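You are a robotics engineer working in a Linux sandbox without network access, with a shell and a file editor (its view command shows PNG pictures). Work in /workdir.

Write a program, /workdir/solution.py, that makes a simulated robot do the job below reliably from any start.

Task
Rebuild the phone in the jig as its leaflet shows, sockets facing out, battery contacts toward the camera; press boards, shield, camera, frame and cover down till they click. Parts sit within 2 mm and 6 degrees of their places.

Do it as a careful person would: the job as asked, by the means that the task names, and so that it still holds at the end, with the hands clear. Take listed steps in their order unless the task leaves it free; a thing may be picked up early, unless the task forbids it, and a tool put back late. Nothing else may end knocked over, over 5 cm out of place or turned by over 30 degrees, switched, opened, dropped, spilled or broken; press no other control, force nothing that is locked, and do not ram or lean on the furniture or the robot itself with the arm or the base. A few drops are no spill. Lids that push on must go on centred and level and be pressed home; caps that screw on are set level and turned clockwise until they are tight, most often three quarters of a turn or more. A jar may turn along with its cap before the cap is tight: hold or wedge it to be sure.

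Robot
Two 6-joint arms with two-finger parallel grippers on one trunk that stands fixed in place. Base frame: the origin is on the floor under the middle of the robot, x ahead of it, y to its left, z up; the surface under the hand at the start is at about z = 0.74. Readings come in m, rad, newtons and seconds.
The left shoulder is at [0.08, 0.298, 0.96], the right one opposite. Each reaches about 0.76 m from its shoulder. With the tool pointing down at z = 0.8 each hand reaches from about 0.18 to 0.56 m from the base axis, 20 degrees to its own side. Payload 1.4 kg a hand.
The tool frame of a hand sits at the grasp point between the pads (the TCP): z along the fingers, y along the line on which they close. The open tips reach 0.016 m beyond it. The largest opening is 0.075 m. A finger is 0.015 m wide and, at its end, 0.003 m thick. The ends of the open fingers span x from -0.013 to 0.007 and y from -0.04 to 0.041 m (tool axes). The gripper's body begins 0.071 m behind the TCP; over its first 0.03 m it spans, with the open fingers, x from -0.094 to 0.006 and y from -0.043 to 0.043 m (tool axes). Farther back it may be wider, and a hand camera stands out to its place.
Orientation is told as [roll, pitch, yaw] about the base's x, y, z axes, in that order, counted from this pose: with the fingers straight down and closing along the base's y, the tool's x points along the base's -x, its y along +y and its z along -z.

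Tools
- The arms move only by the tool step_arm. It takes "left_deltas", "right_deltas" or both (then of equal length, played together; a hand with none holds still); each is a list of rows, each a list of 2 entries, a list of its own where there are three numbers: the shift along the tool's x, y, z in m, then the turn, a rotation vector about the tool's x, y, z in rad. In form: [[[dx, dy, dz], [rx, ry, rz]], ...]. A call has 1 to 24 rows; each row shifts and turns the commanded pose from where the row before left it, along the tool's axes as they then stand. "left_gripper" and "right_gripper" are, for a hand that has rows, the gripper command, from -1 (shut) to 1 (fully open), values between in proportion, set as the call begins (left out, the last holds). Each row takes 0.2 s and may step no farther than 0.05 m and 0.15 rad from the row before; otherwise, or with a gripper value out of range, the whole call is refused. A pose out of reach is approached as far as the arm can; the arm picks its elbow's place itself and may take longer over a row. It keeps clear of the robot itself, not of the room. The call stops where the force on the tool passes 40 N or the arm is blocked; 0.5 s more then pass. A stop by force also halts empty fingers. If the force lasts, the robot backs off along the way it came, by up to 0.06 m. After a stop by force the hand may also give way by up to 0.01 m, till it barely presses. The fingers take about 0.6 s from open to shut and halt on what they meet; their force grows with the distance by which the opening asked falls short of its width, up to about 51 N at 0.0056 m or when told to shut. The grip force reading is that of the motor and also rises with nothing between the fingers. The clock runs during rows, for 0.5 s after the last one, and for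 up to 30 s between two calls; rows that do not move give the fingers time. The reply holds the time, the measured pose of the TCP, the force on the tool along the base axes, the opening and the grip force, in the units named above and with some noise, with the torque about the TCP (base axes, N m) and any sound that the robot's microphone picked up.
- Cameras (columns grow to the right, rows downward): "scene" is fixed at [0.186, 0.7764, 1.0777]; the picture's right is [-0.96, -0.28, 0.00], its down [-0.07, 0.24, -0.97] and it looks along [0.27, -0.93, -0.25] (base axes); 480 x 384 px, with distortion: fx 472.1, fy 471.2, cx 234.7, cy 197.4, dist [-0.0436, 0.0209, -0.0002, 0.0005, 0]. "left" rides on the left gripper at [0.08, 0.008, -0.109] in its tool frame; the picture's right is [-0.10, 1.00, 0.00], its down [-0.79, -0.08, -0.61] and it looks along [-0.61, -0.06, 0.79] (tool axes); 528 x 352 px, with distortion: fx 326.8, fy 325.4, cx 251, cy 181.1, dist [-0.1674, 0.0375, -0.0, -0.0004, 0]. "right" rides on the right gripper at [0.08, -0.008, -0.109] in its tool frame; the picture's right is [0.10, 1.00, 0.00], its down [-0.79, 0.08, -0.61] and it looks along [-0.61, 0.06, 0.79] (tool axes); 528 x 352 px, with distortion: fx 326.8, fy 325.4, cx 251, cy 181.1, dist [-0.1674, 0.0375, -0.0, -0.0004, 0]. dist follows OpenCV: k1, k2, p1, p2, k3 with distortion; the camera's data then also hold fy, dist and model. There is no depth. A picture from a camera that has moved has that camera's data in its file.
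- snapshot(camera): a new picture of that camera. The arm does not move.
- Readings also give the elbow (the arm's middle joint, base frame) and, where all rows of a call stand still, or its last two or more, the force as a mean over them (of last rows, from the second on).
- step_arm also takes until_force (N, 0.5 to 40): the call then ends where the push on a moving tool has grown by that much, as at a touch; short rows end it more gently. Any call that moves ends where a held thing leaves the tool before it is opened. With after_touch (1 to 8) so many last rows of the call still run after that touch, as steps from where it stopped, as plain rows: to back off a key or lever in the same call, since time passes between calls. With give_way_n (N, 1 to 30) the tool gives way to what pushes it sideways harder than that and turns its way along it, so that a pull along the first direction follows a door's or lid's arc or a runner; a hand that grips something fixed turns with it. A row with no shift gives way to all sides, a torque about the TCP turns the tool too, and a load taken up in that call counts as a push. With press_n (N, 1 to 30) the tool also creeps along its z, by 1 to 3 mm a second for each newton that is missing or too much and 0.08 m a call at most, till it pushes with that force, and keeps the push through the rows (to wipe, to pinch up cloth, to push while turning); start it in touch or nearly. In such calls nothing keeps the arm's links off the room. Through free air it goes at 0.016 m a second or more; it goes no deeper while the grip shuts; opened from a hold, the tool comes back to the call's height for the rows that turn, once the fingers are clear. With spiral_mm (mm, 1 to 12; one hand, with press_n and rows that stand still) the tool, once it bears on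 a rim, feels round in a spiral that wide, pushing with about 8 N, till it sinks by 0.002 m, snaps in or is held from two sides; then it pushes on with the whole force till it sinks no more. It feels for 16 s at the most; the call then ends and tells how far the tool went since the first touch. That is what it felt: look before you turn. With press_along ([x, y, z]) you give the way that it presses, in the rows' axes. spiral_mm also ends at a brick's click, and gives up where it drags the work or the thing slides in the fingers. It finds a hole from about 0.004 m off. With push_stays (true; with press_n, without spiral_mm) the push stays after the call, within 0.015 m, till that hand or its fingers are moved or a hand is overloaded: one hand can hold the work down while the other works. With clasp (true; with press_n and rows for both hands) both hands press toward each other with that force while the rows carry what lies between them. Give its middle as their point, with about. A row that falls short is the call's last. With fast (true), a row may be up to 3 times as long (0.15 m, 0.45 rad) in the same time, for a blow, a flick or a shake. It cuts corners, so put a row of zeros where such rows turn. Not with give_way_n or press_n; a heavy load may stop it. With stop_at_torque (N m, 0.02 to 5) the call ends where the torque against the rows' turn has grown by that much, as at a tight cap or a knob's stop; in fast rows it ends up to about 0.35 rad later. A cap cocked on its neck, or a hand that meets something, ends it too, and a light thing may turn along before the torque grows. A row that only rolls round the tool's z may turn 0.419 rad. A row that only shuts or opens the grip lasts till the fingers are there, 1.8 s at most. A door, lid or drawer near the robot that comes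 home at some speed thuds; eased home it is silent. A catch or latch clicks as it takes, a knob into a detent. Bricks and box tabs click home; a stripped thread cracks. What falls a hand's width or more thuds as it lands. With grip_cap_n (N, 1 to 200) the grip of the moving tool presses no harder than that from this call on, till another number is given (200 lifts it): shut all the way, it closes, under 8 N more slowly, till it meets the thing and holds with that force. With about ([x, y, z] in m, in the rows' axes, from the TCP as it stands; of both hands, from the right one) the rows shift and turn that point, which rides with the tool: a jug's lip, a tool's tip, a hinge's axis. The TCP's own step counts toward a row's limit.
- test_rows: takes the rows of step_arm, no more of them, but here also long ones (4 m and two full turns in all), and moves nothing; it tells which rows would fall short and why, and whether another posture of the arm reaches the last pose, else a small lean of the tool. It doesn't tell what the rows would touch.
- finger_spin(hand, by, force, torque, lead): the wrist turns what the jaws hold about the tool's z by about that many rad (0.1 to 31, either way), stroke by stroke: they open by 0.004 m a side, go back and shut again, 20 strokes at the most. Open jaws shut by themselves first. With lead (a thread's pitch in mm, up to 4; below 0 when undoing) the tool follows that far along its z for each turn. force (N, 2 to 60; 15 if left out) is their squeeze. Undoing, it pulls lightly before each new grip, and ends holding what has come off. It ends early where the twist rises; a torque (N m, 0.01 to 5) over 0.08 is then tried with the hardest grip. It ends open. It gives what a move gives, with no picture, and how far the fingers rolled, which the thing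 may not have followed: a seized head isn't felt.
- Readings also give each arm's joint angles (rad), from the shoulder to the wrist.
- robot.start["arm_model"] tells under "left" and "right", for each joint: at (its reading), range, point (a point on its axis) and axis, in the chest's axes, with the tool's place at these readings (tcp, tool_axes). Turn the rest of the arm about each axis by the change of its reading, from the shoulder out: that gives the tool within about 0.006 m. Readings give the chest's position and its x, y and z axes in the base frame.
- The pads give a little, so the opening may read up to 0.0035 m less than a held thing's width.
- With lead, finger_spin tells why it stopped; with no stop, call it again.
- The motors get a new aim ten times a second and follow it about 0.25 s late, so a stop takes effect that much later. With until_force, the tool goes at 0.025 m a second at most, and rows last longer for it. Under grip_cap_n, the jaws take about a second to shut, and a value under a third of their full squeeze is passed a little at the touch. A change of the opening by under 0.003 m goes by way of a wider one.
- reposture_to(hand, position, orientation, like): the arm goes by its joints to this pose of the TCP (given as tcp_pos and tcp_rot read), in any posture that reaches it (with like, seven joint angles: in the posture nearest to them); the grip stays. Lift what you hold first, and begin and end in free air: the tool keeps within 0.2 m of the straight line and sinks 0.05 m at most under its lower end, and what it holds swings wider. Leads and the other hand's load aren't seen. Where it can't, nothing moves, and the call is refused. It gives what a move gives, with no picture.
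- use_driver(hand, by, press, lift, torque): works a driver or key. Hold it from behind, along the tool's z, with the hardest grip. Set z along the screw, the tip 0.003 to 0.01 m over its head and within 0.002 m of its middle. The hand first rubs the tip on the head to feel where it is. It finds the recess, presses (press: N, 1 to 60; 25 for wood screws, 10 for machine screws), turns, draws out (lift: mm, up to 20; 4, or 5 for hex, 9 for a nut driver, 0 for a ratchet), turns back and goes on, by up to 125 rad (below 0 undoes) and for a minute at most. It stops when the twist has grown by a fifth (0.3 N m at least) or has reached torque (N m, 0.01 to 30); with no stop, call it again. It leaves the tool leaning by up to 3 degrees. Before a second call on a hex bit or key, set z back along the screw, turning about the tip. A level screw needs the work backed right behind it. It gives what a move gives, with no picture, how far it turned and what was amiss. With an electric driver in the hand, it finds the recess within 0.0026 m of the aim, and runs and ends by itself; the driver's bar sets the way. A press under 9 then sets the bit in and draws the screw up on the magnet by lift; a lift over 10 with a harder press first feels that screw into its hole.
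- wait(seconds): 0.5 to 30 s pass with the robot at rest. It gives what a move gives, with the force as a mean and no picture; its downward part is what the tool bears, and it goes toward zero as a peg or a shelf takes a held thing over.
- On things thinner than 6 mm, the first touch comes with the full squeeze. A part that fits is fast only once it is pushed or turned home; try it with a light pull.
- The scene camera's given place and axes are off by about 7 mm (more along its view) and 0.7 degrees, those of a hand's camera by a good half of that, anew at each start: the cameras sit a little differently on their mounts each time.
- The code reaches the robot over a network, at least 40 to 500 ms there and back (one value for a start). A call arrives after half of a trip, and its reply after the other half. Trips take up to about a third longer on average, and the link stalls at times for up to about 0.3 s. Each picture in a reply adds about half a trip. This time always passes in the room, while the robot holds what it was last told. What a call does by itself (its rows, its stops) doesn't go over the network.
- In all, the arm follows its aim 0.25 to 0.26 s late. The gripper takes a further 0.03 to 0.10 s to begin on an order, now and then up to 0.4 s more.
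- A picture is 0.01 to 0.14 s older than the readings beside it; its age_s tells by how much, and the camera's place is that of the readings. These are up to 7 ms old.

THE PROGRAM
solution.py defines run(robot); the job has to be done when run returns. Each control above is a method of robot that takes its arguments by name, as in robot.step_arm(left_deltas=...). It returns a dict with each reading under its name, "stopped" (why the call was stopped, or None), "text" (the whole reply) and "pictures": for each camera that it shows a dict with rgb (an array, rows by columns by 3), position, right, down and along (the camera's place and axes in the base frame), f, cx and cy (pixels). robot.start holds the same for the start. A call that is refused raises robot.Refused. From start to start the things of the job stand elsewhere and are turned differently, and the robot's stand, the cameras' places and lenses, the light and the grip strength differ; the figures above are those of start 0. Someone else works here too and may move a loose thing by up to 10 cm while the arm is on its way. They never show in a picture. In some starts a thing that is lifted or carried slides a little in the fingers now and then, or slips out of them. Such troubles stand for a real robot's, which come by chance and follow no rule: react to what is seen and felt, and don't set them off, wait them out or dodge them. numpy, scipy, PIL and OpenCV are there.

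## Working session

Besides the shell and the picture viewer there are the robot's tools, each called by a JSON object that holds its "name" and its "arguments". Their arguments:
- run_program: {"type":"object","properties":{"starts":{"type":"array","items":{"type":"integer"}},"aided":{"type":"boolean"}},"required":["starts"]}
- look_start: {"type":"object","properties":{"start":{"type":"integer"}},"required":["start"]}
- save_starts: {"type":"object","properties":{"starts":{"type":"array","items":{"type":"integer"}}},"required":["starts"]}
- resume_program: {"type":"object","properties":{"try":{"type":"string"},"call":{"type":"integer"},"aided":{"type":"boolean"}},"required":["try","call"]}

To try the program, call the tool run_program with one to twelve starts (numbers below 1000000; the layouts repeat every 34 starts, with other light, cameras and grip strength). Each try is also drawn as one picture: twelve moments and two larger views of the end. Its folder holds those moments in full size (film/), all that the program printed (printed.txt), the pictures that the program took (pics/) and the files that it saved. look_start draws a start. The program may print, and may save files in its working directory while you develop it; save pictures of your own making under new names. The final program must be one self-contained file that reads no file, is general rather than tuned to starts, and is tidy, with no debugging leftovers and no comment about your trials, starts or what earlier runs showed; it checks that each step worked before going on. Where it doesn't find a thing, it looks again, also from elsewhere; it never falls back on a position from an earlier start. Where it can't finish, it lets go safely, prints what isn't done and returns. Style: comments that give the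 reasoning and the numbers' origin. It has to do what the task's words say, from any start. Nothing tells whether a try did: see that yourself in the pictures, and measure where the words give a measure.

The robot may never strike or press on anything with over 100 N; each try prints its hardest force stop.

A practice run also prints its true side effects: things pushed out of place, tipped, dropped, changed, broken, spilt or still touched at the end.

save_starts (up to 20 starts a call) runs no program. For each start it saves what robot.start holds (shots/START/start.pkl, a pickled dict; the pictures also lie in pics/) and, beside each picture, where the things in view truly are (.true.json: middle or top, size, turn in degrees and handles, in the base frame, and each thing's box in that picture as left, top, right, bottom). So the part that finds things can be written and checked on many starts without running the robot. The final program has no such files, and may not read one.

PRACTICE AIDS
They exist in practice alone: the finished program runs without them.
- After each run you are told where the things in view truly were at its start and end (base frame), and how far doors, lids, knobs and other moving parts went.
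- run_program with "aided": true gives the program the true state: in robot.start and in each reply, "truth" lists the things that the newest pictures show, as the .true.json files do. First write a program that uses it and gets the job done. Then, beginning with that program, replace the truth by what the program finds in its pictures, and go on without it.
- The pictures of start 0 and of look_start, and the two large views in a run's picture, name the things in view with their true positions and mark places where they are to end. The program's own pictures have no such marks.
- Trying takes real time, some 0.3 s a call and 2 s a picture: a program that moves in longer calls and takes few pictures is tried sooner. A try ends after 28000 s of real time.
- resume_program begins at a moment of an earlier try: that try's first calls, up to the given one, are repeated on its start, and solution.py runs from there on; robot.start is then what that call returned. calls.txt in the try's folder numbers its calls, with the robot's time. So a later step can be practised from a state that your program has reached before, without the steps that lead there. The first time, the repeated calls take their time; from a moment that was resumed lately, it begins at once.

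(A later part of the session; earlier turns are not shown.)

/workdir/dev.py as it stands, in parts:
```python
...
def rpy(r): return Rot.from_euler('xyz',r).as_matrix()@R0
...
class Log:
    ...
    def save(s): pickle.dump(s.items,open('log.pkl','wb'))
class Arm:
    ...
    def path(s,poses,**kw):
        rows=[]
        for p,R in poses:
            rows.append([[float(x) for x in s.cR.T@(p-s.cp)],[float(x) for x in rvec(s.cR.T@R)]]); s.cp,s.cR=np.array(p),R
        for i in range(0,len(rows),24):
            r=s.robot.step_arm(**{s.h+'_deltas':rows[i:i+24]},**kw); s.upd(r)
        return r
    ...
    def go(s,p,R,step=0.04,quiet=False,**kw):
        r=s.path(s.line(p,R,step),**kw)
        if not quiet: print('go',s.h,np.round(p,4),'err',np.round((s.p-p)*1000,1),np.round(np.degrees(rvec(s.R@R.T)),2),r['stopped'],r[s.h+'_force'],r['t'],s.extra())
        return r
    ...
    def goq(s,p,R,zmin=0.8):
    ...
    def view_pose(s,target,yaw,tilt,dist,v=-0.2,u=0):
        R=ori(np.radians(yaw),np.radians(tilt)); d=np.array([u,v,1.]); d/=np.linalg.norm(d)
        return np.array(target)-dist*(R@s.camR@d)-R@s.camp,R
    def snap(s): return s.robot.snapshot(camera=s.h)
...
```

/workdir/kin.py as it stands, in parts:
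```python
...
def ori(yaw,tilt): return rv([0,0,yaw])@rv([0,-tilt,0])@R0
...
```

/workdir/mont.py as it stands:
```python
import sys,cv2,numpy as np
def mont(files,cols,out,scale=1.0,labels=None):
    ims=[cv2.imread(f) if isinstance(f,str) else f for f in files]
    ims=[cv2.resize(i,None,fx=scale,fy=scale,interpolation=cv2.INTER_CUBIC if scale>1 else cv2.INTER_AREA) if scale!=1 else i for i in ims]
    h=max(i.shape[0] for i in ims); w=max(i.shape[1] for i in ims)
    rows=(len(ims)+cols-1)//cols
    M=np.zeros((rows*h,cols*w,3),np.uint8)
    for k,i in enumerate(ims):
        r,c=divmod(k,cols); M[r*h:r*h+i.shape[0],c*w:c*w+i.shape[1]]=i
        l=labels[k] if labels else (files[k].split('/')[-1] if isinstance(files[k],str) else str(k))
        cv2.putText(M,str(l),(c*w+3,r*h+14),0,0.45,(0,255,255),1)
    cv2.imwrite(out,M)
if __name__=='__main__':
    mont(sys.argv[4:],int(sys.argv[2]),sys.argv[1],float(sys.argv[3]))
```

View /workdir/v/a.png

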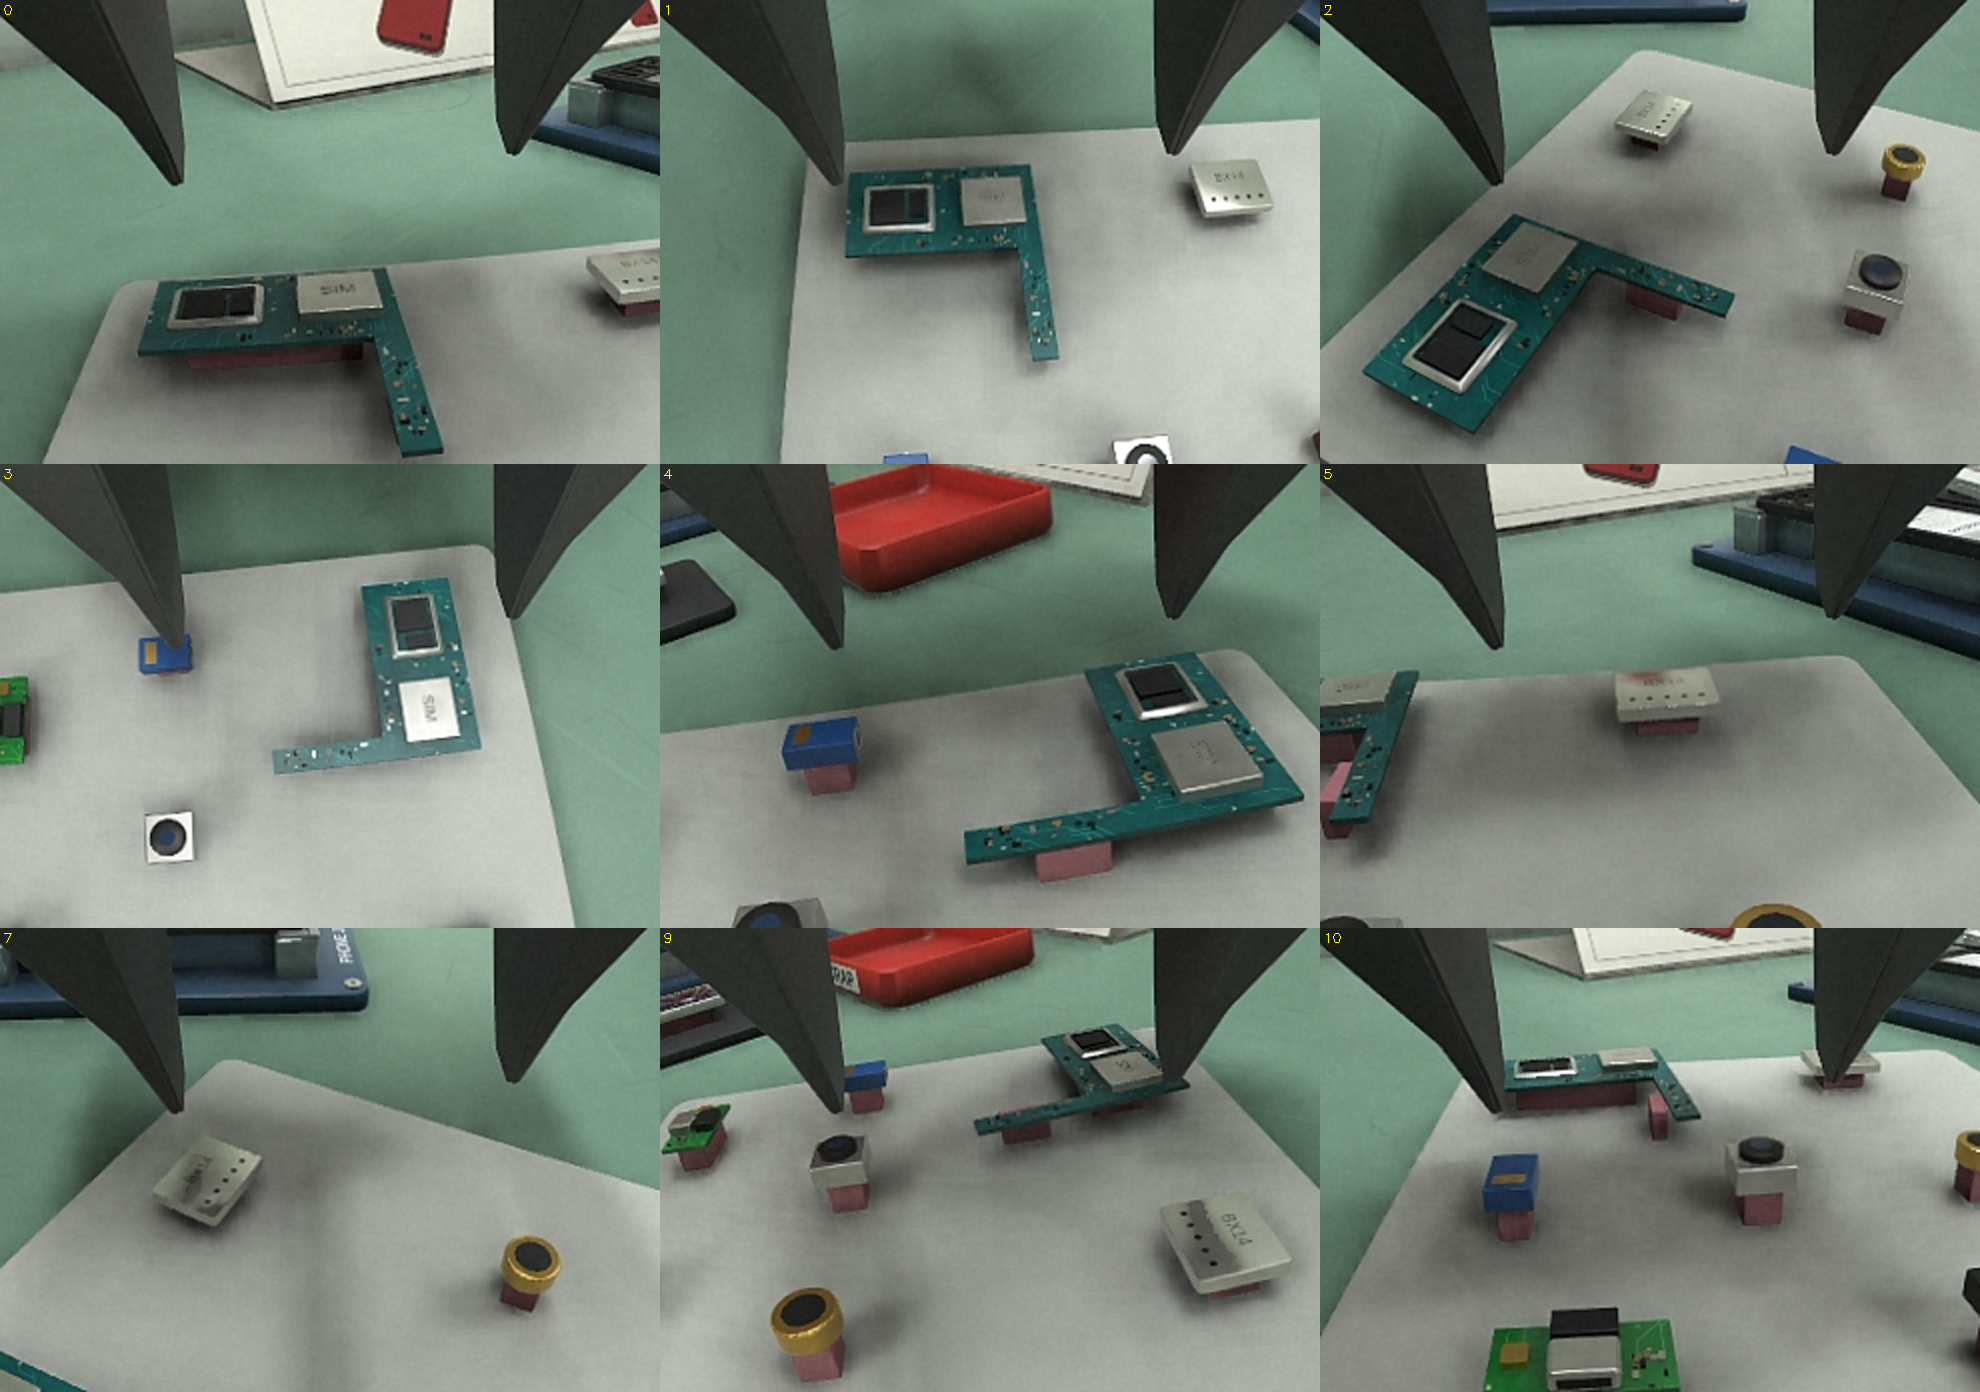

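View /workdir/v/b.png

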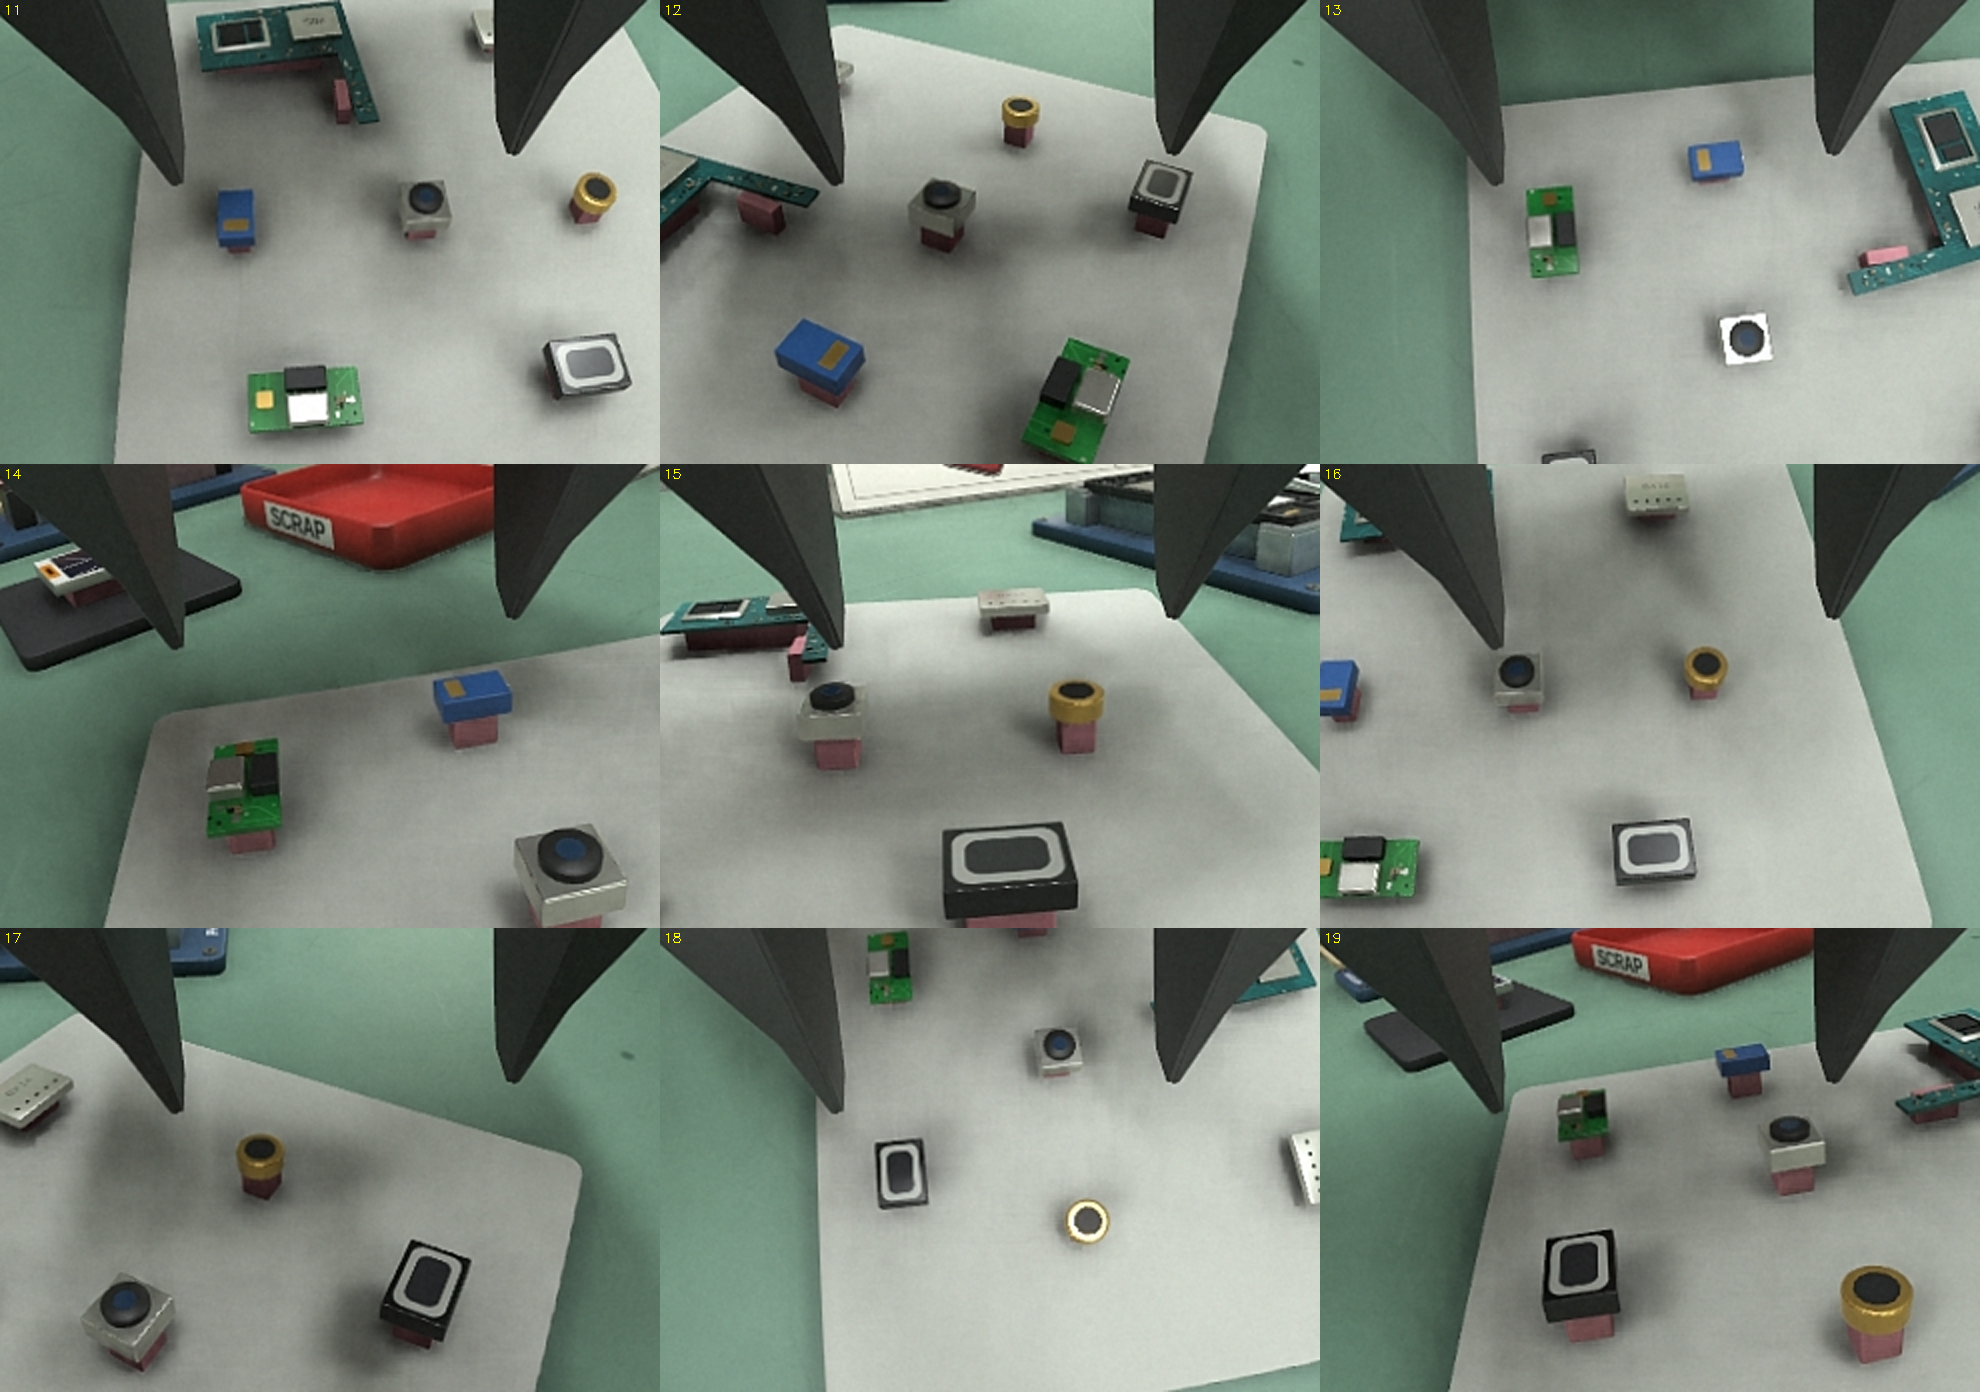

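```bash
cd /workdir; cat > t2.py <<'E'
import cv2,numpy as np,pickle
from dev import *
for s in range(34):
    st=pickle.load(open(f'shots/{s}/start.pkl','rb'))
    o=[]
    for h in ['left','right']:
        P=st['pictures'][h]; g=P['rgb'][...,1].astype(float)
        x0,x1=(140,210) if h=='left' else (310,370)
        rows=g[190:260,x0:x1]; d=np.abs(np.diff(rows,axis=1)); k=d.argmax(1)
        sh=np.median([d[i,k[i]]/max(1,abs(rows[i,min(k[i]+5,rows.shape[1]-1)]-rows[i,max(k[i]-4,0)])) for i in range(70)])
        n=(g-cv2.GaussianBlur(g,(0,0),2))[10:50,200:300].std()
        Rc=np.array([P['right'],P['down'],P['along']]).T; Rt=rpy(st[h+'_tcp_rot'])
        o.append(f"{h} sharp {sh:.2f} noise {n:.1f} mean {P['rgb'][10:50,200:300].mean((0,1)).round()} f {P['f']} c {P['cx']},{P['cy']} k {P['dist'][0]} {np.round(Rt.T@(P['position']-np.array(st[h+'_tcp_pos'])),4)} {np.round(Rt.T@P['along'],2)}")
    print(s,' | '.join(o))
E
python3 t2.py
```

```text
0 left sharp 0.89 noise 1.4 mean [110. 134. 119.] f 326.8 c 251.0,181.1 k -0.1674 [ 0.0789  0.0071 -0.1089] [-0.61 -0.06  0.79] | right sharp 0.36 noise 2.8 mean [107. 134. 113.] f 326.8 c 251.0,181.1 k -0.1674 [ 0.0799 -0.008  -0.1098] [-0.61  0.06  0.79]
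1 left sharp 0.49 noise 0.9 mean [ 78. 101.  90.] f 326.8 c 251.0,181.1 k -0.1674 [ 0.0789  0.0086 -0.109 ] [-0.61 -0.06  0.79] | right sharp 0.51 noise 2.3 mean [117. 161. 147.] f 326.8 c 251.0,181.1 k -0.1674 [ 0.0798 -0.008  -0.1098] [-0.61  0.06  0.79]
2 left sharp 0.61 noise 0.8 mean [ 81. 105.  91.] f 326.8 c 251.0,181.1 k -0.1674 [ 0.079   0.0069 -0.1088] [-0.61 -0.06  0.79] | right sharp 0.45 noise 2.1 mean [118. 151. 131.] f 326.8 c 251.0,181.1 k -0.1674 [ 0.08   -0.0079 -0.1095] [-0.61  0.06  0.79]
3 left sharp 0.60 noise 2.4 mean [ 97. 120. 104.] f 326.8 c 251.0,181.1 k -0.1674 [ 0.0791  0.0077 -0.1089] [-0.61 -0.06  0.79] | right sharp 0.80 noise 2.0 mean [109. 130. 109.] f 326.8 c 251.0,181.1 k -0.1674 [ 0.08   -0.008  -0.1098] [-0.61  0.06  0.79]
4 left sharp 0.37 noise 0.8 mean [ 93. 115. 105.] f 326.8 c 251.0,181.1 k -0.1674 [ 0.0804  0.0092 -0.1086] [-0.61 -0.06  0.79] | right sharp 0.56 noise 2.4 mean [116. 143. 129.] f 326.8 c 251.0,181.1 k -0.1674 [ 0.08   -0.0081 -0.1097] [-0.61  0.06  0.79]
5 left sharp 0.43 noise 0.8 mean [169. 190. 158.] f 326.8 c 251.0,181.1 k -0.1674 [ 0.08    0.0087 -0.1089] [-0.61 -0.06  0.79] | right sharp 0.58 noise 8.9 mean [128. 152. 129.] f 326.8 c 251.0,181.1 k -0.1674 [ 0.0799 -0.0077 -0.1099] [-0.61  0.06  0.79]
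6 left sharp 0.64 noise 2.2 mean [105. 126. 106.] f 326.8 c 251.0,181.1 k -0.1674 [ 0.0806  0.0084 -0.1093] [-0.61 -0.06  0.79] | right sharp 0.52 noise 0.7 mean [ 83. 101.  87.] f 326.8 c 251.0,181.1 k -0.1674 [ 0.0798 -0.0079 -0.1098] [-0.61  0.06  0.79]
7 left sharp 0.64 noise 1.2 mean [111. 136. 115.] f 326.8 c 251.0,181.1 k -0.1674 [ 0.0801  0.0088 -0.1089] [-0.61 -0.06  0.79] | right sharp 0.38 noise 2.3 mean [ 95. 124. 111.] f 326.8 c 251.0,181.1 k -0.1674 [ 0.0803 -0.0079 -0.1097] [-0.61  0.06  0.79]
8 left sharp 0.74 noise 1.4 mean [117. 144. 134.] f 326.8 c 251.0,181.1 k -0.1674 [ 0.081   0.0079 -0.1089] [-0.61 -0.06  0.79] | right sharp 0.86 noise 1.4 mean [114. 154. 148.] f 326.8 c 251.0,181.1 k -0.1674 [ 0.0801 -0.0079 -0.1095] [-0.61  0.06  0.79]
9 left sharp 0.77 noise 2.4 mean [135. 167. 150.] f 326.8 c 251.0,181.1 k -0.1674 [ 0.0814  0.0082 -0.109 ] [-0.61 -0.06  0.79] | right sharp 0.55 noise 1.0 mean [137. 166. 150.] f 326.8 c 251.0,181.1 k -0.1674 [ 0.0799 -0.0078 -0.1099] [-0.61  0.06  0.79]
10 left sharp 0.40 noise 1.0 mean [103. 135. 127.] f 326.8 c 251.0,181.1 k -0.1674 [ 0.079   0.0073 -0.1089] [-0.61 -0.06  0.79] | right sharp 0.45 noise 7.1 mean [ 93. 120. 111.] f 326.8 c 251.0,181.1 k -0.1674 [ 0.08   -0.0075 -0.1098] [-0.61  0.06  0.79]
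11 left sharp 0.60 noise 2.5 mean [107. 133. 116.] f 326.8 c 251.0,181.1 k -0.1674 [ 0.0812  0.007  -0.1089] [-0.61 -0.06  0.79] | right sharp 0.42 noise 1.5 mean [138. 168. 134.] f 326.8 c 251.0,181.1 k -0.1674 [ 0.08   -0.0077 -0.1098] [-0.61  0.06  0.79]
12 left sharp 0.72 noise 0.9 mean [ 96. 125. 108.] f 326.8 c 251.0,181.1 k -0.1674 [ 0.0805  0.0069 -0.1088] [-0.61 -0.06  0.79] | right sharp 0.41 noise 1.9 mean [109. 135. 116.] f 326.8 c 251.0,181.1 k -0.1674 [ 0.08   -0.0077 -0.1099] [-0.61  0.06  0.79]
13 left sharp 0.49 noise 1.1 mean [108. 134. 111.] f 326.8 c 251.0,181.1 k -0.1674 [ 0.0793  0.008  -0.1088] [-0.61 -0.06  0.79] | right sharp 0.39 noise 1.1 mean [128. 161. 136.] f 326.8 c 251.0,181.1 k -0.1674 [ 0.0801 -0.008  -0.1097] [-0.61  0.06  0.79]
14 left sharp 0.46 noise 1.0 mean [115. 144. 127.] f 326.8 c 251.0,181.1 k -0.1674 [ 0.0808  0.007  -0.1089] [-0.61 -0.06  0.79] | right sharp 0.47 noise 1.7 mean [108. 127. 107.] f 326.8 c 251.0,181.1 k -0.1674 [ 0.0801 -0.0077 -0.1099] [-0.61  0.06  0.79]
15 left sharp 0.55 noise 1.6 mean [118. 150. 140.] f 326.8 c 251.0,181.1 k -0.1674 [ 0.0803  0.0064 -0.1089] [-0.61 -0.06  0.79] | right sharp 0.66 noise 2.1 mean [113. 145. 133.] f 326.8 c 251.0,181.1 k -0.1674 [ 0.0802 -0.0076 -0.1098] [-0.61  0.06  0.79]
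16 left sharp 0.36 noise 2.3 mean [122. 146. 129.] f 326.8 c 251.0,181.1 k -0.1674 [ 0.0796  0.0067 -0.109 ] [-0.61 -0.06  0.79] | right sharp 0.39 noise 0.9 mean [104. 129. 116.] f 326.8 c 251.0,181.1 k -0.1674 [ 0.0798 -0.0081 -0.1099] [-0.61  0.06  0.79]
17 left sharp 0.49 noise 1.8 mean [ 95. 122. 104.] f 326.8 c 251.0,181.1 k -0.1674 [ 0.0798  0.0088 -0.1089] [-0.61 -0.06  0.79] | right sharp 0.40 noise 2.3 mean [107. 131. 107.] f 326.8 c 251.0,181.1 k -0.1674 [ 0.08   -0.0081 -0.1098] [-0.61  0.06  0.79]
18 left sharp 1.04 noise 1.0 mean [105. 122.  99.] f 326.8 c 251.0,181.1 k -0.1674 [ 0.081   0.0089 -0.1088] [-0.61 -0.06  0.79] | right sharp 0.38 noise 1.4 mean [110. 129. 105.] f 326.8 c 251.0,181.1 k -0.1674 [ 0.08   -0.0078 -0.1098] [-0.61  0.06  0.79]
19 left sharp 0.35 noise 0.9 mean [107. 128. 112.] f 326.8 c 251.0,181.1 k -0.1674 [ 0.0799  0.0064 -0.1089] [-0.61 -0.06  0.79] | right sharp 0.52 noise 8.6 mean [108. 132. 112.] f 326.8 c 251.0,181.1 k -0.1674 [ 0.0801 -0.0078 -0.1098] [-0.61  0.06  0.79]
20 left sharp 0.37 noise 2.1 mean [ 92. 113.  94.] f 326.8 c 251.0,181.1 k -0.1674 [ 0.0787  0.0073 -0.1088] [-0.61 -0.06  0.79] | right sharp 0.50 noise 2.2 mean [ 97. 128. 110.] f 326.8 c 251.0,181.1 k -0.1674 [ 0.0802 -0.0078 -0.1098] [-0.61  0.06  0.79]
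21 left sharp 0.38 noise 1.6 mean [102. 130. 114.] f 326.8 c 251.0,181.1 k -0.1674 [ 0.0795  0.0085 -0.1088] [-0.61 -0.06  0.79] | right sharp 0.38 noise 6.2 mean [108. 144. 127.] f 326.8 c 251.0,181.1 k -0.1674 [ 0.0795 -0.008  -0.1091] [-0.61  0.06  0.79]
22 left sharp 0.53 noise 2.0 mean [ 93. 117.  99.] f 326.8 c 251.0,181.1 k -0.1674 [ 0.0798  0.0068 -0.109 ] [-0.61 -0.06  0.79] | right sharp 0.50 noise 2.0 mean [104. 128. 108.] f 326.8 c 251.0,181.1 k -0.1674 [ 0.0802 -0.0079 -0.1097] [-0.61  0.06  0.79]
23 left sharp 0.64 noise 1.2 mean [141. 181. 160.] f 326.8 c 251.0,181.1 k -0.1674 [ 0.0809  0.0072 -0.1087] [-0.61 -0.06  0.79] | right sharp 0.54 noise 0.9 mean [122. 145. 119.] f 326.8 c 251.0,181.1 k -0.1674 [ 0.0803 -0.0078 -0.11  ] [-0.61  0.06  0.79]
24 left sharp 0.69 noise 0.8 mean [ 99. 124. 107.] f 326.8 c 251.0,181.1 k -0.1674 [ 0.08    0.009  -0.1086] [-0.61 -0.06  0.79] | right sharp 0.39 noise 2.4 mean [101. 122. 104.] f 326.8 c 251.0,181.1 k -0.1674 [ 0.0799 -0.0075 -0.1097] [-0.61  0.06  0.79]
25 left sharp 0.70 noise 0.7 mean [100. 120. 100.] f 326.8 c 251.0,181.1 k -0.1674 [ 0.0804  0.0069 -0.1087] [-0.61 -0.06  0.79] | right sharp 0.39 noise 8.4 mean [159. 182. 153.] f 326.8 c 251.0,181.1 k -0.1674 [ 0.0799 -0.008  -0.1096] [-0.61  0.06  0.79]
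26 left sharp 0.39 noise 0.7 mean [113. 141. 122.] f 326.8 c 251.0,181.1 k -0.1674 [ 0.0792  0.0085 -0.1085] [-0.61 -0.06  0.79] | right sharp 0.41 noise 0.8 mean [108. 133. 123.] f 326.8 c 251.0,181.1 k -0.1674 [ 0.0801 -0.0078 -0.1095] [-0.61  0.06  0.79]
27 left sharp 0.47 noise 1.2 mean [124. 157. 143.] f 326.8 c 251.0,181.1 k -0.1674 [ 0.0792  0.008  -0.1088] [-0.61 -0.06  0.79] | right sharp 0.38 noise 0.8 mean [131. 161. 144.] f 326.8 c 251.0,181.1 k -0.1674 [ 0.08   -0.0081 -0.1099] [-0.61  0.06  0.79]
28 left sharp 0.55 noise 1.1 mean [115. 136. 116.] f 326.8 c 251.0,181.1 k -0.1674 [ 0.0801  0.0066 -0.1087] [-0.61 -0.06  0.79] | right sharp 1.91 noise 2.4 mean [100. 122. 104.] f 326.8 c 251.0,181.1 k -0.1674 [ 0.0802 -0.0077 -0.1098] [-0.61  0.06  0.79]
29 left sharp 0.48 noise 1.6 mean [81. 98. 83.] f 326.8 c 251.0,181.1 k -0.1674 [ 0.0794  0.0067 -0.1089] [-0.61 -0.06  0.79] | right sharp 0.69 noise 6.6 mean [ 79. 100.  83.] f 326.8 c 251.0,181.1 k -0.1674 [ 0.08   -0.008  -0.1098] [-0.61  0.06  0.79]
30 left sharp 0.41 noise 0.9 mean [103. 128. 113.] f 326.8 c 251.0,181.1 k -0.1674 [ 0.0794  0.0071 -0.1089] [-0.61 -0.06  0.79] | right sharp 0.82 noise 0.8 mean [100. 130. 113.] f 326.8 c 251.0,181.1 k -0.1674 [ 0.0804 -0.0081 -0.1098] [-0.61  0.06  0.79]
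31 left sharp 0.48 noise 1.8 mean [ 91. 114.  98.] f 326.8 c 251.0,181.1 k -0.1674 [ 0.0799  0.0089 -0.1086] [-0.61 -0.06  0.79] | right sharp 0.60 noise 2.0 mean [121. 150. 127.] f 326.8 c 251.0,181.1 k -0.1674 [ 0.08   -0.0078 -0.1097] [-0.61  0.06  0.79]
32 left sharp 0.37 noise 2.3 mean [120. 145. 129.] f 326.8 c 251.0,181.1 k -0.1674 [ 0.0788  0.0087 -0.1089] [-0.61 -0.06  0.79] | right sharp 0.60 noise 2.4 mean [120. 148. 131.] f 326.8 c 251.0,181.1 k -0.1674 [ 0.0799 -0.0082 -0.1099] [-0.61  0.06  0.79]
33 left sharp 0.43 noise 1.1 mean [117. 145. 124.] f 326.8 c 251.0,181.1 k -0.1674 [ 0.0809  0.0076 -0.1089] [-0.61 -0.06  0.79] | right sharp 0.59 noise 0.8 mean [122. 163. 145.] f 326.8 c 251.0,181.1 k -0.1674 [ 0.0799 -0.0079 -0.11  ] [-0.61  0.06  0.79]
```

```bash
cd /workdir; cat > solution.py <<'E'
import sys; sys.path.insert(0,'/workdir')
from dev import *
def run(robot):
    robot=Log(robot)
    L=Arm(robot,'left');Rr=Arm(robot,'right')
    T={t['name']:t for t in robot.start['truth']}
    L.goq([0.2,0.45,0.95],ori(0,0))
    Rr.goq([0.35,-0.25,0.92],ori(0,0)); r=Rr.snap()
    T.update({t['name']:t for t in r['truth']})
    a=np.radians(T['grey parts board']['yaw']+90)
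    for n in ['white middle frame','red back cover','slim black battery','stripped grey chassis']:
      tg=np.array(T[n]['centre'])
      if 'chassis' in n:
          if tg[1]>-0.05: continue
          a=0
      for yaw,tilt,dist,v in [(0,45,0.12,-0.3),(0,25,0.14,-0.3),(0,5,0.17,-0.25),(50,20,0.15,-0.25),(90,40,0.11,-0.35),(90,10,0.16,-0.3),(120,-15,0.19,-0.2),(-90,-15,0.19,-0.2),(-80,35,0.12,-0.35)]:
        p,R=Rr.view_pose(tg,yaw+np.degrees(a),tilt,dist,v)
        p[2]=max(p[2],tg[2]+0.045)
        if Rr.goq(p,R,0.83) is not None: Rr.snap()
    Rr.goq([0.35,-0.25,0.92],ori(0,0))
    # fingers
    for g in [1,0.3,-0.5,-1]:
        Rr.go(Rr.cp,Rr.cR,right_gripper=g); robot.wait(seconds=0.5); Rr.snap()
    for yaw,tilt in [(0,0),(-90,0),(-45,0),(60,0)]:
      L.goq([0.36,0.08,0.85],ori(np.radians(yaw),np.radians(tilt)))
      p,R=Rr.view_pose(L.p+[0,0,0.01],90,45,0.24,-0.1)
      if Rr.goq(p,R,0.83) is not None: Rr.snap()
    robot.save()
E
```

```text
(no output)
```

{"name": "run_program", "arguments": {"starts": [28,30], "aided": true}}

```text
start 28: the program ran to its end; ended at 136 s after 90 calls; force stops 0; side effects: none; picture: runs/007_start28/film.png
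truly, at the start (base frame, m): blue earphone socket middle [0.523, 0.104, 0.756], turned -86.0 degrees; round gold buzzer motor middle [0.53, 0.008, 0.756], turned -86.0 degrees; black ringer speaker middle [0.483, 0.022, 0.756], turned -86.0 degrees; slim black battery middle [0.432, -0.299, 0.757], turned 17.0 degrees; teal logic board middle [0.577, 0.098, 0.756], turned -86.0 degrees; silver shield cover middle [0.599, 0.019, 0.753], turned -86.0 degrees; square camera module middle [0.526, 0.056, 0.758], turned -86.0 degrees; green port board middle [0.478, 0.086, 0.756], turned -86.0 degrees; white middle frame middle [0.517, -0.225, 0.755], turned -73.0 degrees; red back cover middle [0.542, -0.314, 0.755], turned -73.0 degrees; cracked display middle [0.453, 0.303, 0.756], turned -90.0 degrees; black spares board middle [0.453, 0.303, 0.747], turned -90.0 degrees; white parts board middle [0.541, 0.049, 0.747], turned -86.0 degrees; grey parts board middle [0.505, -0.277, 0.749], turned -73.0 degrees; red scrap tray middle [0.578, 0.288, 0.75], turned -90.0 degrees; white key mat middle [0.484, 0.438, 0.778], turned -90.0 degrees
truly, at the end (base frame, m): blue earphone socket middle [0.523, 0.104, 0.756], turned -86.0 degrees; round gold buzzer motor middle [0.53, 0.008, 0.756], turned -86.0 degrees; black ringer speaker middle [0.483, 0.022, 0.756], turned -86.0 degrees; slim black battery middle [0.432, -0.299, 0.757], turned 17.0 degrees; teal logic board middle [0.577, 0.098, 0.756], turned -86.0 degrees; silver shield cover middle [0.599, 0.019, 0.753], turned -86.0 degrees; square camera module middle [0.526, 0.056, 0.758], turned -86.0 degrees; green port board middle [0.478, 0.086, 0.756], turned -86.0 degrees; white middle frame middle [0.517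, -0.225, 0.755], turned -73.0 degrees; red back cover middle [0.542, -0.314, 0.755], turned -73.0 degrees; stripped grey chassis middle [0.523, -0.102, 0.767], turned -90.0 degrees; white parts board middle [0.541, 0.049, 0.747], turned -86.0 degrees; cracked display middle [0.453, 0.303, 0.756], turned -90.0 degrees; black spares board middle [0.453, 0.303, 0.747], turned -90.0 degrees; red scrap tray middle [0.578, 0.288, 0.75], turned -90.0 degrees; grey parts board middle [0.505, -0.277, 0.749], turned -73.0 degrees
19153 [0.37815504 1.44195671 0.12089615 1.49653109 1.60289253 0.37681759]
goq right [ 0.528  -0.0935  0.812 ] err [-0.9  2.8  6.1] [-0.02 -0.82 -0.28] None [-1.5, 0.3, 0.1] 83.9 []
goq right [ 0.5188 -0.0635  0.812 ] err [2.1 2.6 4.7] [-0.41 -0.71 -0.17] None [5.0, 0.9, 0.5] 86.5 []
goq right [ 0.5211 -0.086   0.812 ] err [1.6 0.7 3.4] [ 0.6  -0.45  0.22] None [-9.0, -3.8, -0.4] 88.6 []
goq right [ 0.5176 -0.0912  0.8264] err [-4.4 -2.3 -9.4] [-0.3   1.3  -0.36] None [-2.4, -3.4, -0.5] 91.2 []
goq right [ 0.5222 -0.1141  0.8264] err [-4.5  0.5 -8.8] [-0.79  1.05  0.55] None [5.3, 0.9, 0.3] 99.2 []
unreachable [ 0.53247479 -0.13336161  0.812     ] 0.03126048219740246 [0.45316105 1.34948117 0.34530275 1.53589    2.15477275 1.90660877]
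goq right [ 0.35 -0.25  0.92] err [ 2.6  1.7 -0.7] [ 0.29  0.11 -0.17] None [4.0, 1.0, -0.5] 103.0 []
go right [ 0.35 -0.25  0.92] err [ 2.2  1.5 -0.8] [ 0.17  0.23 -0.  ] None [1.0, 1.0, 0.6] 104.0 []
go right [ 0.35 -0.25  0.92] err [ 1.7  1.4 -0.7] [ 0.17  0.34 -0.  ] None [0.5, 1.4, 0.0] 107.0 []
go right [ 0.35 -0.25  0.92] err [ 1.7  1.1 -0.7] [ 0.11  0.34 -0.  ] None [1.9, 0.4, -0.8] 110.0 []
go right [ 0.35 -0.25  0.92] err [ 1.6  1.1 -0.6] [ 0.17  0.34 -0.12] None [2.2, 1.2, -0.6] 113.0 []
goq left [0.36 0.08 0.85] err [-3.5  0.5  5.4] [-0.4   0.4  -0.11] None [-0.7, 0.8, 0.7] 118.5 []
goq right [ 0.3615 -0.0185  0.8991] err [ 1.4  0.1 -0.6] [-0.48  0.08 -0.65] None [2.4, 0.7, 1.1] 122.1 []
goq left [0.36 0.08 0.85] err [2.6 8.  2.2] [-1.18 -1.54 39.53] None [5.8, -2.3, 0.1] 125.0 ['left hand out of reach, approached as far as the arm can: row 8 (row 8: the arm would meet the other arm; short by 0.001 m and 0.14 rad)']
goq right [ 0.3676 -0.011   0.8959] err [-11.7  -7.6   0.9] [-0.69  1.44 -0.07] None [1.3, 1.3, 0.2] 126.1 ['right hand out of reach, approached as far as the arm can: row 1 (row 1: the arm would meet the other arm; short by 0.01 m and 0.0 rad)']
goq left [0.36 0.08 0.85] err [-6.   7.8 -2.2] [ 0.31 -0.29 36.81] None [5.3, -3.2, -0.3] 128.8 []
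goq right [ 0.359  -0.0112  0.8915] err [-6.2 -7.5 -0.8] [-0.3   0.86  0.12] None [4.1, 1.3, -1.2] 129.9 []
goq left [0.36 0.08 0.85] err [-17.4   4.6  -3.6] [ 0.8   1.2  25.09] None [-1.3, -1.3, -0.2] 134.0 ['left hand out of reach, approached as far as the arm can: row 14 (row 14: joint 6 at its end (1 is at the shoulder); short by 0.003 m and 0.122 rad)']
goq right [ 0.3476 -0.0144  0.8901] err [10.6 -4.9  4.8] [ 0.63 -2.33 -1.38] None [5.6, 1.8, -0.5] 135.0 []

start 30: the program ran to its end; ended at 97 s after 79 calls; force stops 0; side effects: none; picture: runs/007_start30/film.png
truly, at the start (base frame, m): blue earphone socket middle [0.441, 0.316, 0.756], turned -103.0 degrees; round gold buzzer motor middle [0.419, 0.222, 0.756], turned -103.0 degrees; black ringer speaker middle [0.378, 0.25, 0.756], turned -103.0 degrees; slim black battery middle [0.412, -0.088, 0.757], turned 18.0 degrees; teal logic board middle [0.491, 0.294, 0.756], turned -103.0 degrees; silver shield cover middle [0.488, 0.212, 0.753], turned -103.0 degrees; square camera module middle [0.43, 0.269, 0.758], turned -103.0 degrees; green port board middle [0.393, 0.313, 0.756], turned -103.0 degrees; white middle frame middle [0.495, -0.012, 0.755], turned -72.0 degrees; red back cover middle [0.522, -0.1, 0.755], turned -72.0 degrees; white parts board middle [0.442, 0.258, 0.747], turned -103.0 degrees; grey parts board middle [0.484, -0.064, 0.749], turned -72.0 degrees; cracked display middle [0.503, 0.503, 0.756], turned -90.0 degrees; black spares board middle [0.503, 0.503, 0.747], turned -90.0 degrees; stripped grey chassis middle [0.573, 0.098, 0.767], turned -90.0 degrees; red scrap tray middle [0.628, 0.488, 0.75], turned -90.0 degrees
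truly, at the end (base frame, m): blue earphone socket middle [0.441, 0.316, 0.756], turned -103.0 degrees; round gold buzzer motor middle [0.419, 0.222, 0.756], turned -103.0 degrees; black ringer speaker middle [0.378, 0.25, 0.756], turned -103.0 degrees; slim black battery middle [0.412, -0.088, 0.757], turned 18.0 degrees; teal logic board middle [0.491, 0.294, 0.756], turned -103.0 degrees; silver shield cover middle [0.488, 0.212, 0.753], turned -103.0 degrees; square camera module middle [0.43, 0.269, 0.758], turned -103.0 degrees; green port board middle [0.393, 0.313, 0.756], turned -103.0 degrees; white middle frame middle [0.495, -0.012, 0.755], turned -72.0 degrees; red back cover middle [0.531, -0.104, 0.755], turned -70.0 degrees; grey parts board middle [0.484, -0.064, 0.749], turned -72.0 degrees; white parts board middle [0.442, 0.258, 0.747], turned -103.0 degrees; stripped grey chassis middle [0.573, 0.098, 0.767], turned -90.0 degrees
.7 []
goq right [ 0.4193 -0.0845  0.8035] err [0.2 1.  2.9] [ 0.05 -0.51  0.32] None [-6.1, -2.1, 0.1] 51.0 []
goq right [ 0.4138 -0.0785  0.802 ] err [ 0.1 -2.7 -4.9] [-0.92  0.5  -0.87] None [2.7, 2.0, -1.5] 53.4 []
goq right [ 0.3959 -0.0528  0.802 ] err [ 0.3 -0.4  1.4] [-0.32 -0.52 -0.33] None [-5.7, -0.9, 0.7] 55.4 []
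goq right [ 0.4051 -0.0737  0.802 ] err [ 0.3 -0.8  3.1] [ 0.62 -0.33  0.08] None [0.8, -0.2, -0.1] 57.0 []
goq right [ 0.4038 -0.0799  0.8161] err [-2.7 -1.3 -5.6] [-0.13  1.34 -0.58] None [2.3, 1.6, -1.6] 59.0 []
goq right [ 0.415  -0.0991  0.8161] err [-2.2  0.3  2. ] [-0.23 -0.37  0.54] None [-3.1, -0.1, 0.8] 66.0 []
goq right [ 0.4309 -0.1147  0.802 ] err [-1.4 -0.9  2.5] [ 0.65  0.23 -0.22] None [-4.0, -3.4, 1.4] 68.1 []
goq right [ 0.35 -0.25  0.92] err [ 2.6  2.  -5.4] [-0.52 -0.52 -0.12] None [4.6, 1.1, 0.5] 70.9 []
go right [ 0.35 -0.25  0.92] err [ 2.6  1.9 -5.4] [-0.63 -0.51 -0.17] None [2.7, 0.6, -0.5] 71.7 []
go right [ 0.35 -0.25  0.92] err [ 1.2  2.1 -5.4] [-0.23 -0.11 -0.29] None [2.1, 2.1, 0.0] 74.0 []
go right [ 0.35 -0.25  0.92] err [ 0.9  1.7 -5.2] [-0.29  0.    0.  ] None [2.4, 1.7, 0.0] 76.3 []
go right [ 0.35 -0.25  0.92] err [ 0.6  2.  -5.2] [ 0.    0.11 -0.11] None [2.5, 0.0, 0.6] 78.5 []
goq left [0.36 0.08 0.85] err [-3.4  2.4  2.4] [-0.57  0.57 -0.28] None [-3.6, 1.8, -0.5] 83.2 []
goq right [ 0.3614 -0.0167  0.8953] err [ 0.6 -2.1  0. ] [-0.37  0.13 -1.07] None [4.7, 1.6, 0.2] 86.6 []
goq left [0.36 0.08 0.85] err [ 2.9 11.1  1.6] [-0.49 -1.46 37.41] None [2.2, 1.5, 0.4] 89.2 ['left hand out of reach, approached as far as the arm can: row 8 (row 8: the arm would meet the other arm; short by 0.0 m and 0.087 rad)']
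goq right [ 0.3677 -0.008   0.8945] err [-14.8 -11.   -1.7] [-0.67  2.01 -0.19] None [0.4, 0.7, 1.3] 90.0 ['right hand out of reach, approached as far as the arm can: row 1 (row 1: the arm would meet the other arm; short by 0.011 m and 0.0 rad)']
goq left [0.36 0.08 0.85] err [-4.8  7.6 -1.5] [ 0.15 -0.34 34.29] None [2.6, -0.8, 0.9] 92.0 []
goq right [ 0.36   -0.0115  0.8914] err [-9.2 -8.3 -2.9] [-0.18  1.3  -0.18] None [4.3, 1.3, -1.5] 92.8 []
goq left [0.36 0.08 0.85] err [-16.    6.   -3.2] [ 0.88  1.06 25.09] None [0.2, -1.9, -1.1] 96.3 ['left hand out of reach, approached as far as the arm can: row 14 (row 14: joint 6 at its end (1 is at the shoulder); short by 0.002 m and 0.122 rad)']
goq right [ 0.3488 -0.0131  0.8897] err [ 5.3 -8.5  3.5] [ 0.38 -1.66 -1.77] None [5.8, 0.7, -0.3] 97.2 []
```

```bash
cd /workdir; python3 -c "
from mont import *
import glob
f=sorted(glob.glob('runs/007_start28/pics/*_right.png'))[2:]
print(len(f))
ims=[cv2.rotate(cv2.imread(x),cv2.ROTATE_180)[110:,110:440] for x in f]
I=[0,1,2,4,5,8,9,10,11,13,14,16]
mont([ims[i] for i in I],3,'v/a.png',2,I)
I=[17,18,19,20,21,22]
f2=sorted(glob.glob('runs/007_start30/pics/*_right.png'))
J=[-8,-7,-6,-5,-4,-2]
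mont([ims[i] for i in I]+[cv2.rotate(cv2.imread(f2[j]),cv2.ROTATE_180)[40:282,110:440] for j in J],3,'v/b.png',2,I+J)
"
```

```text
38
```

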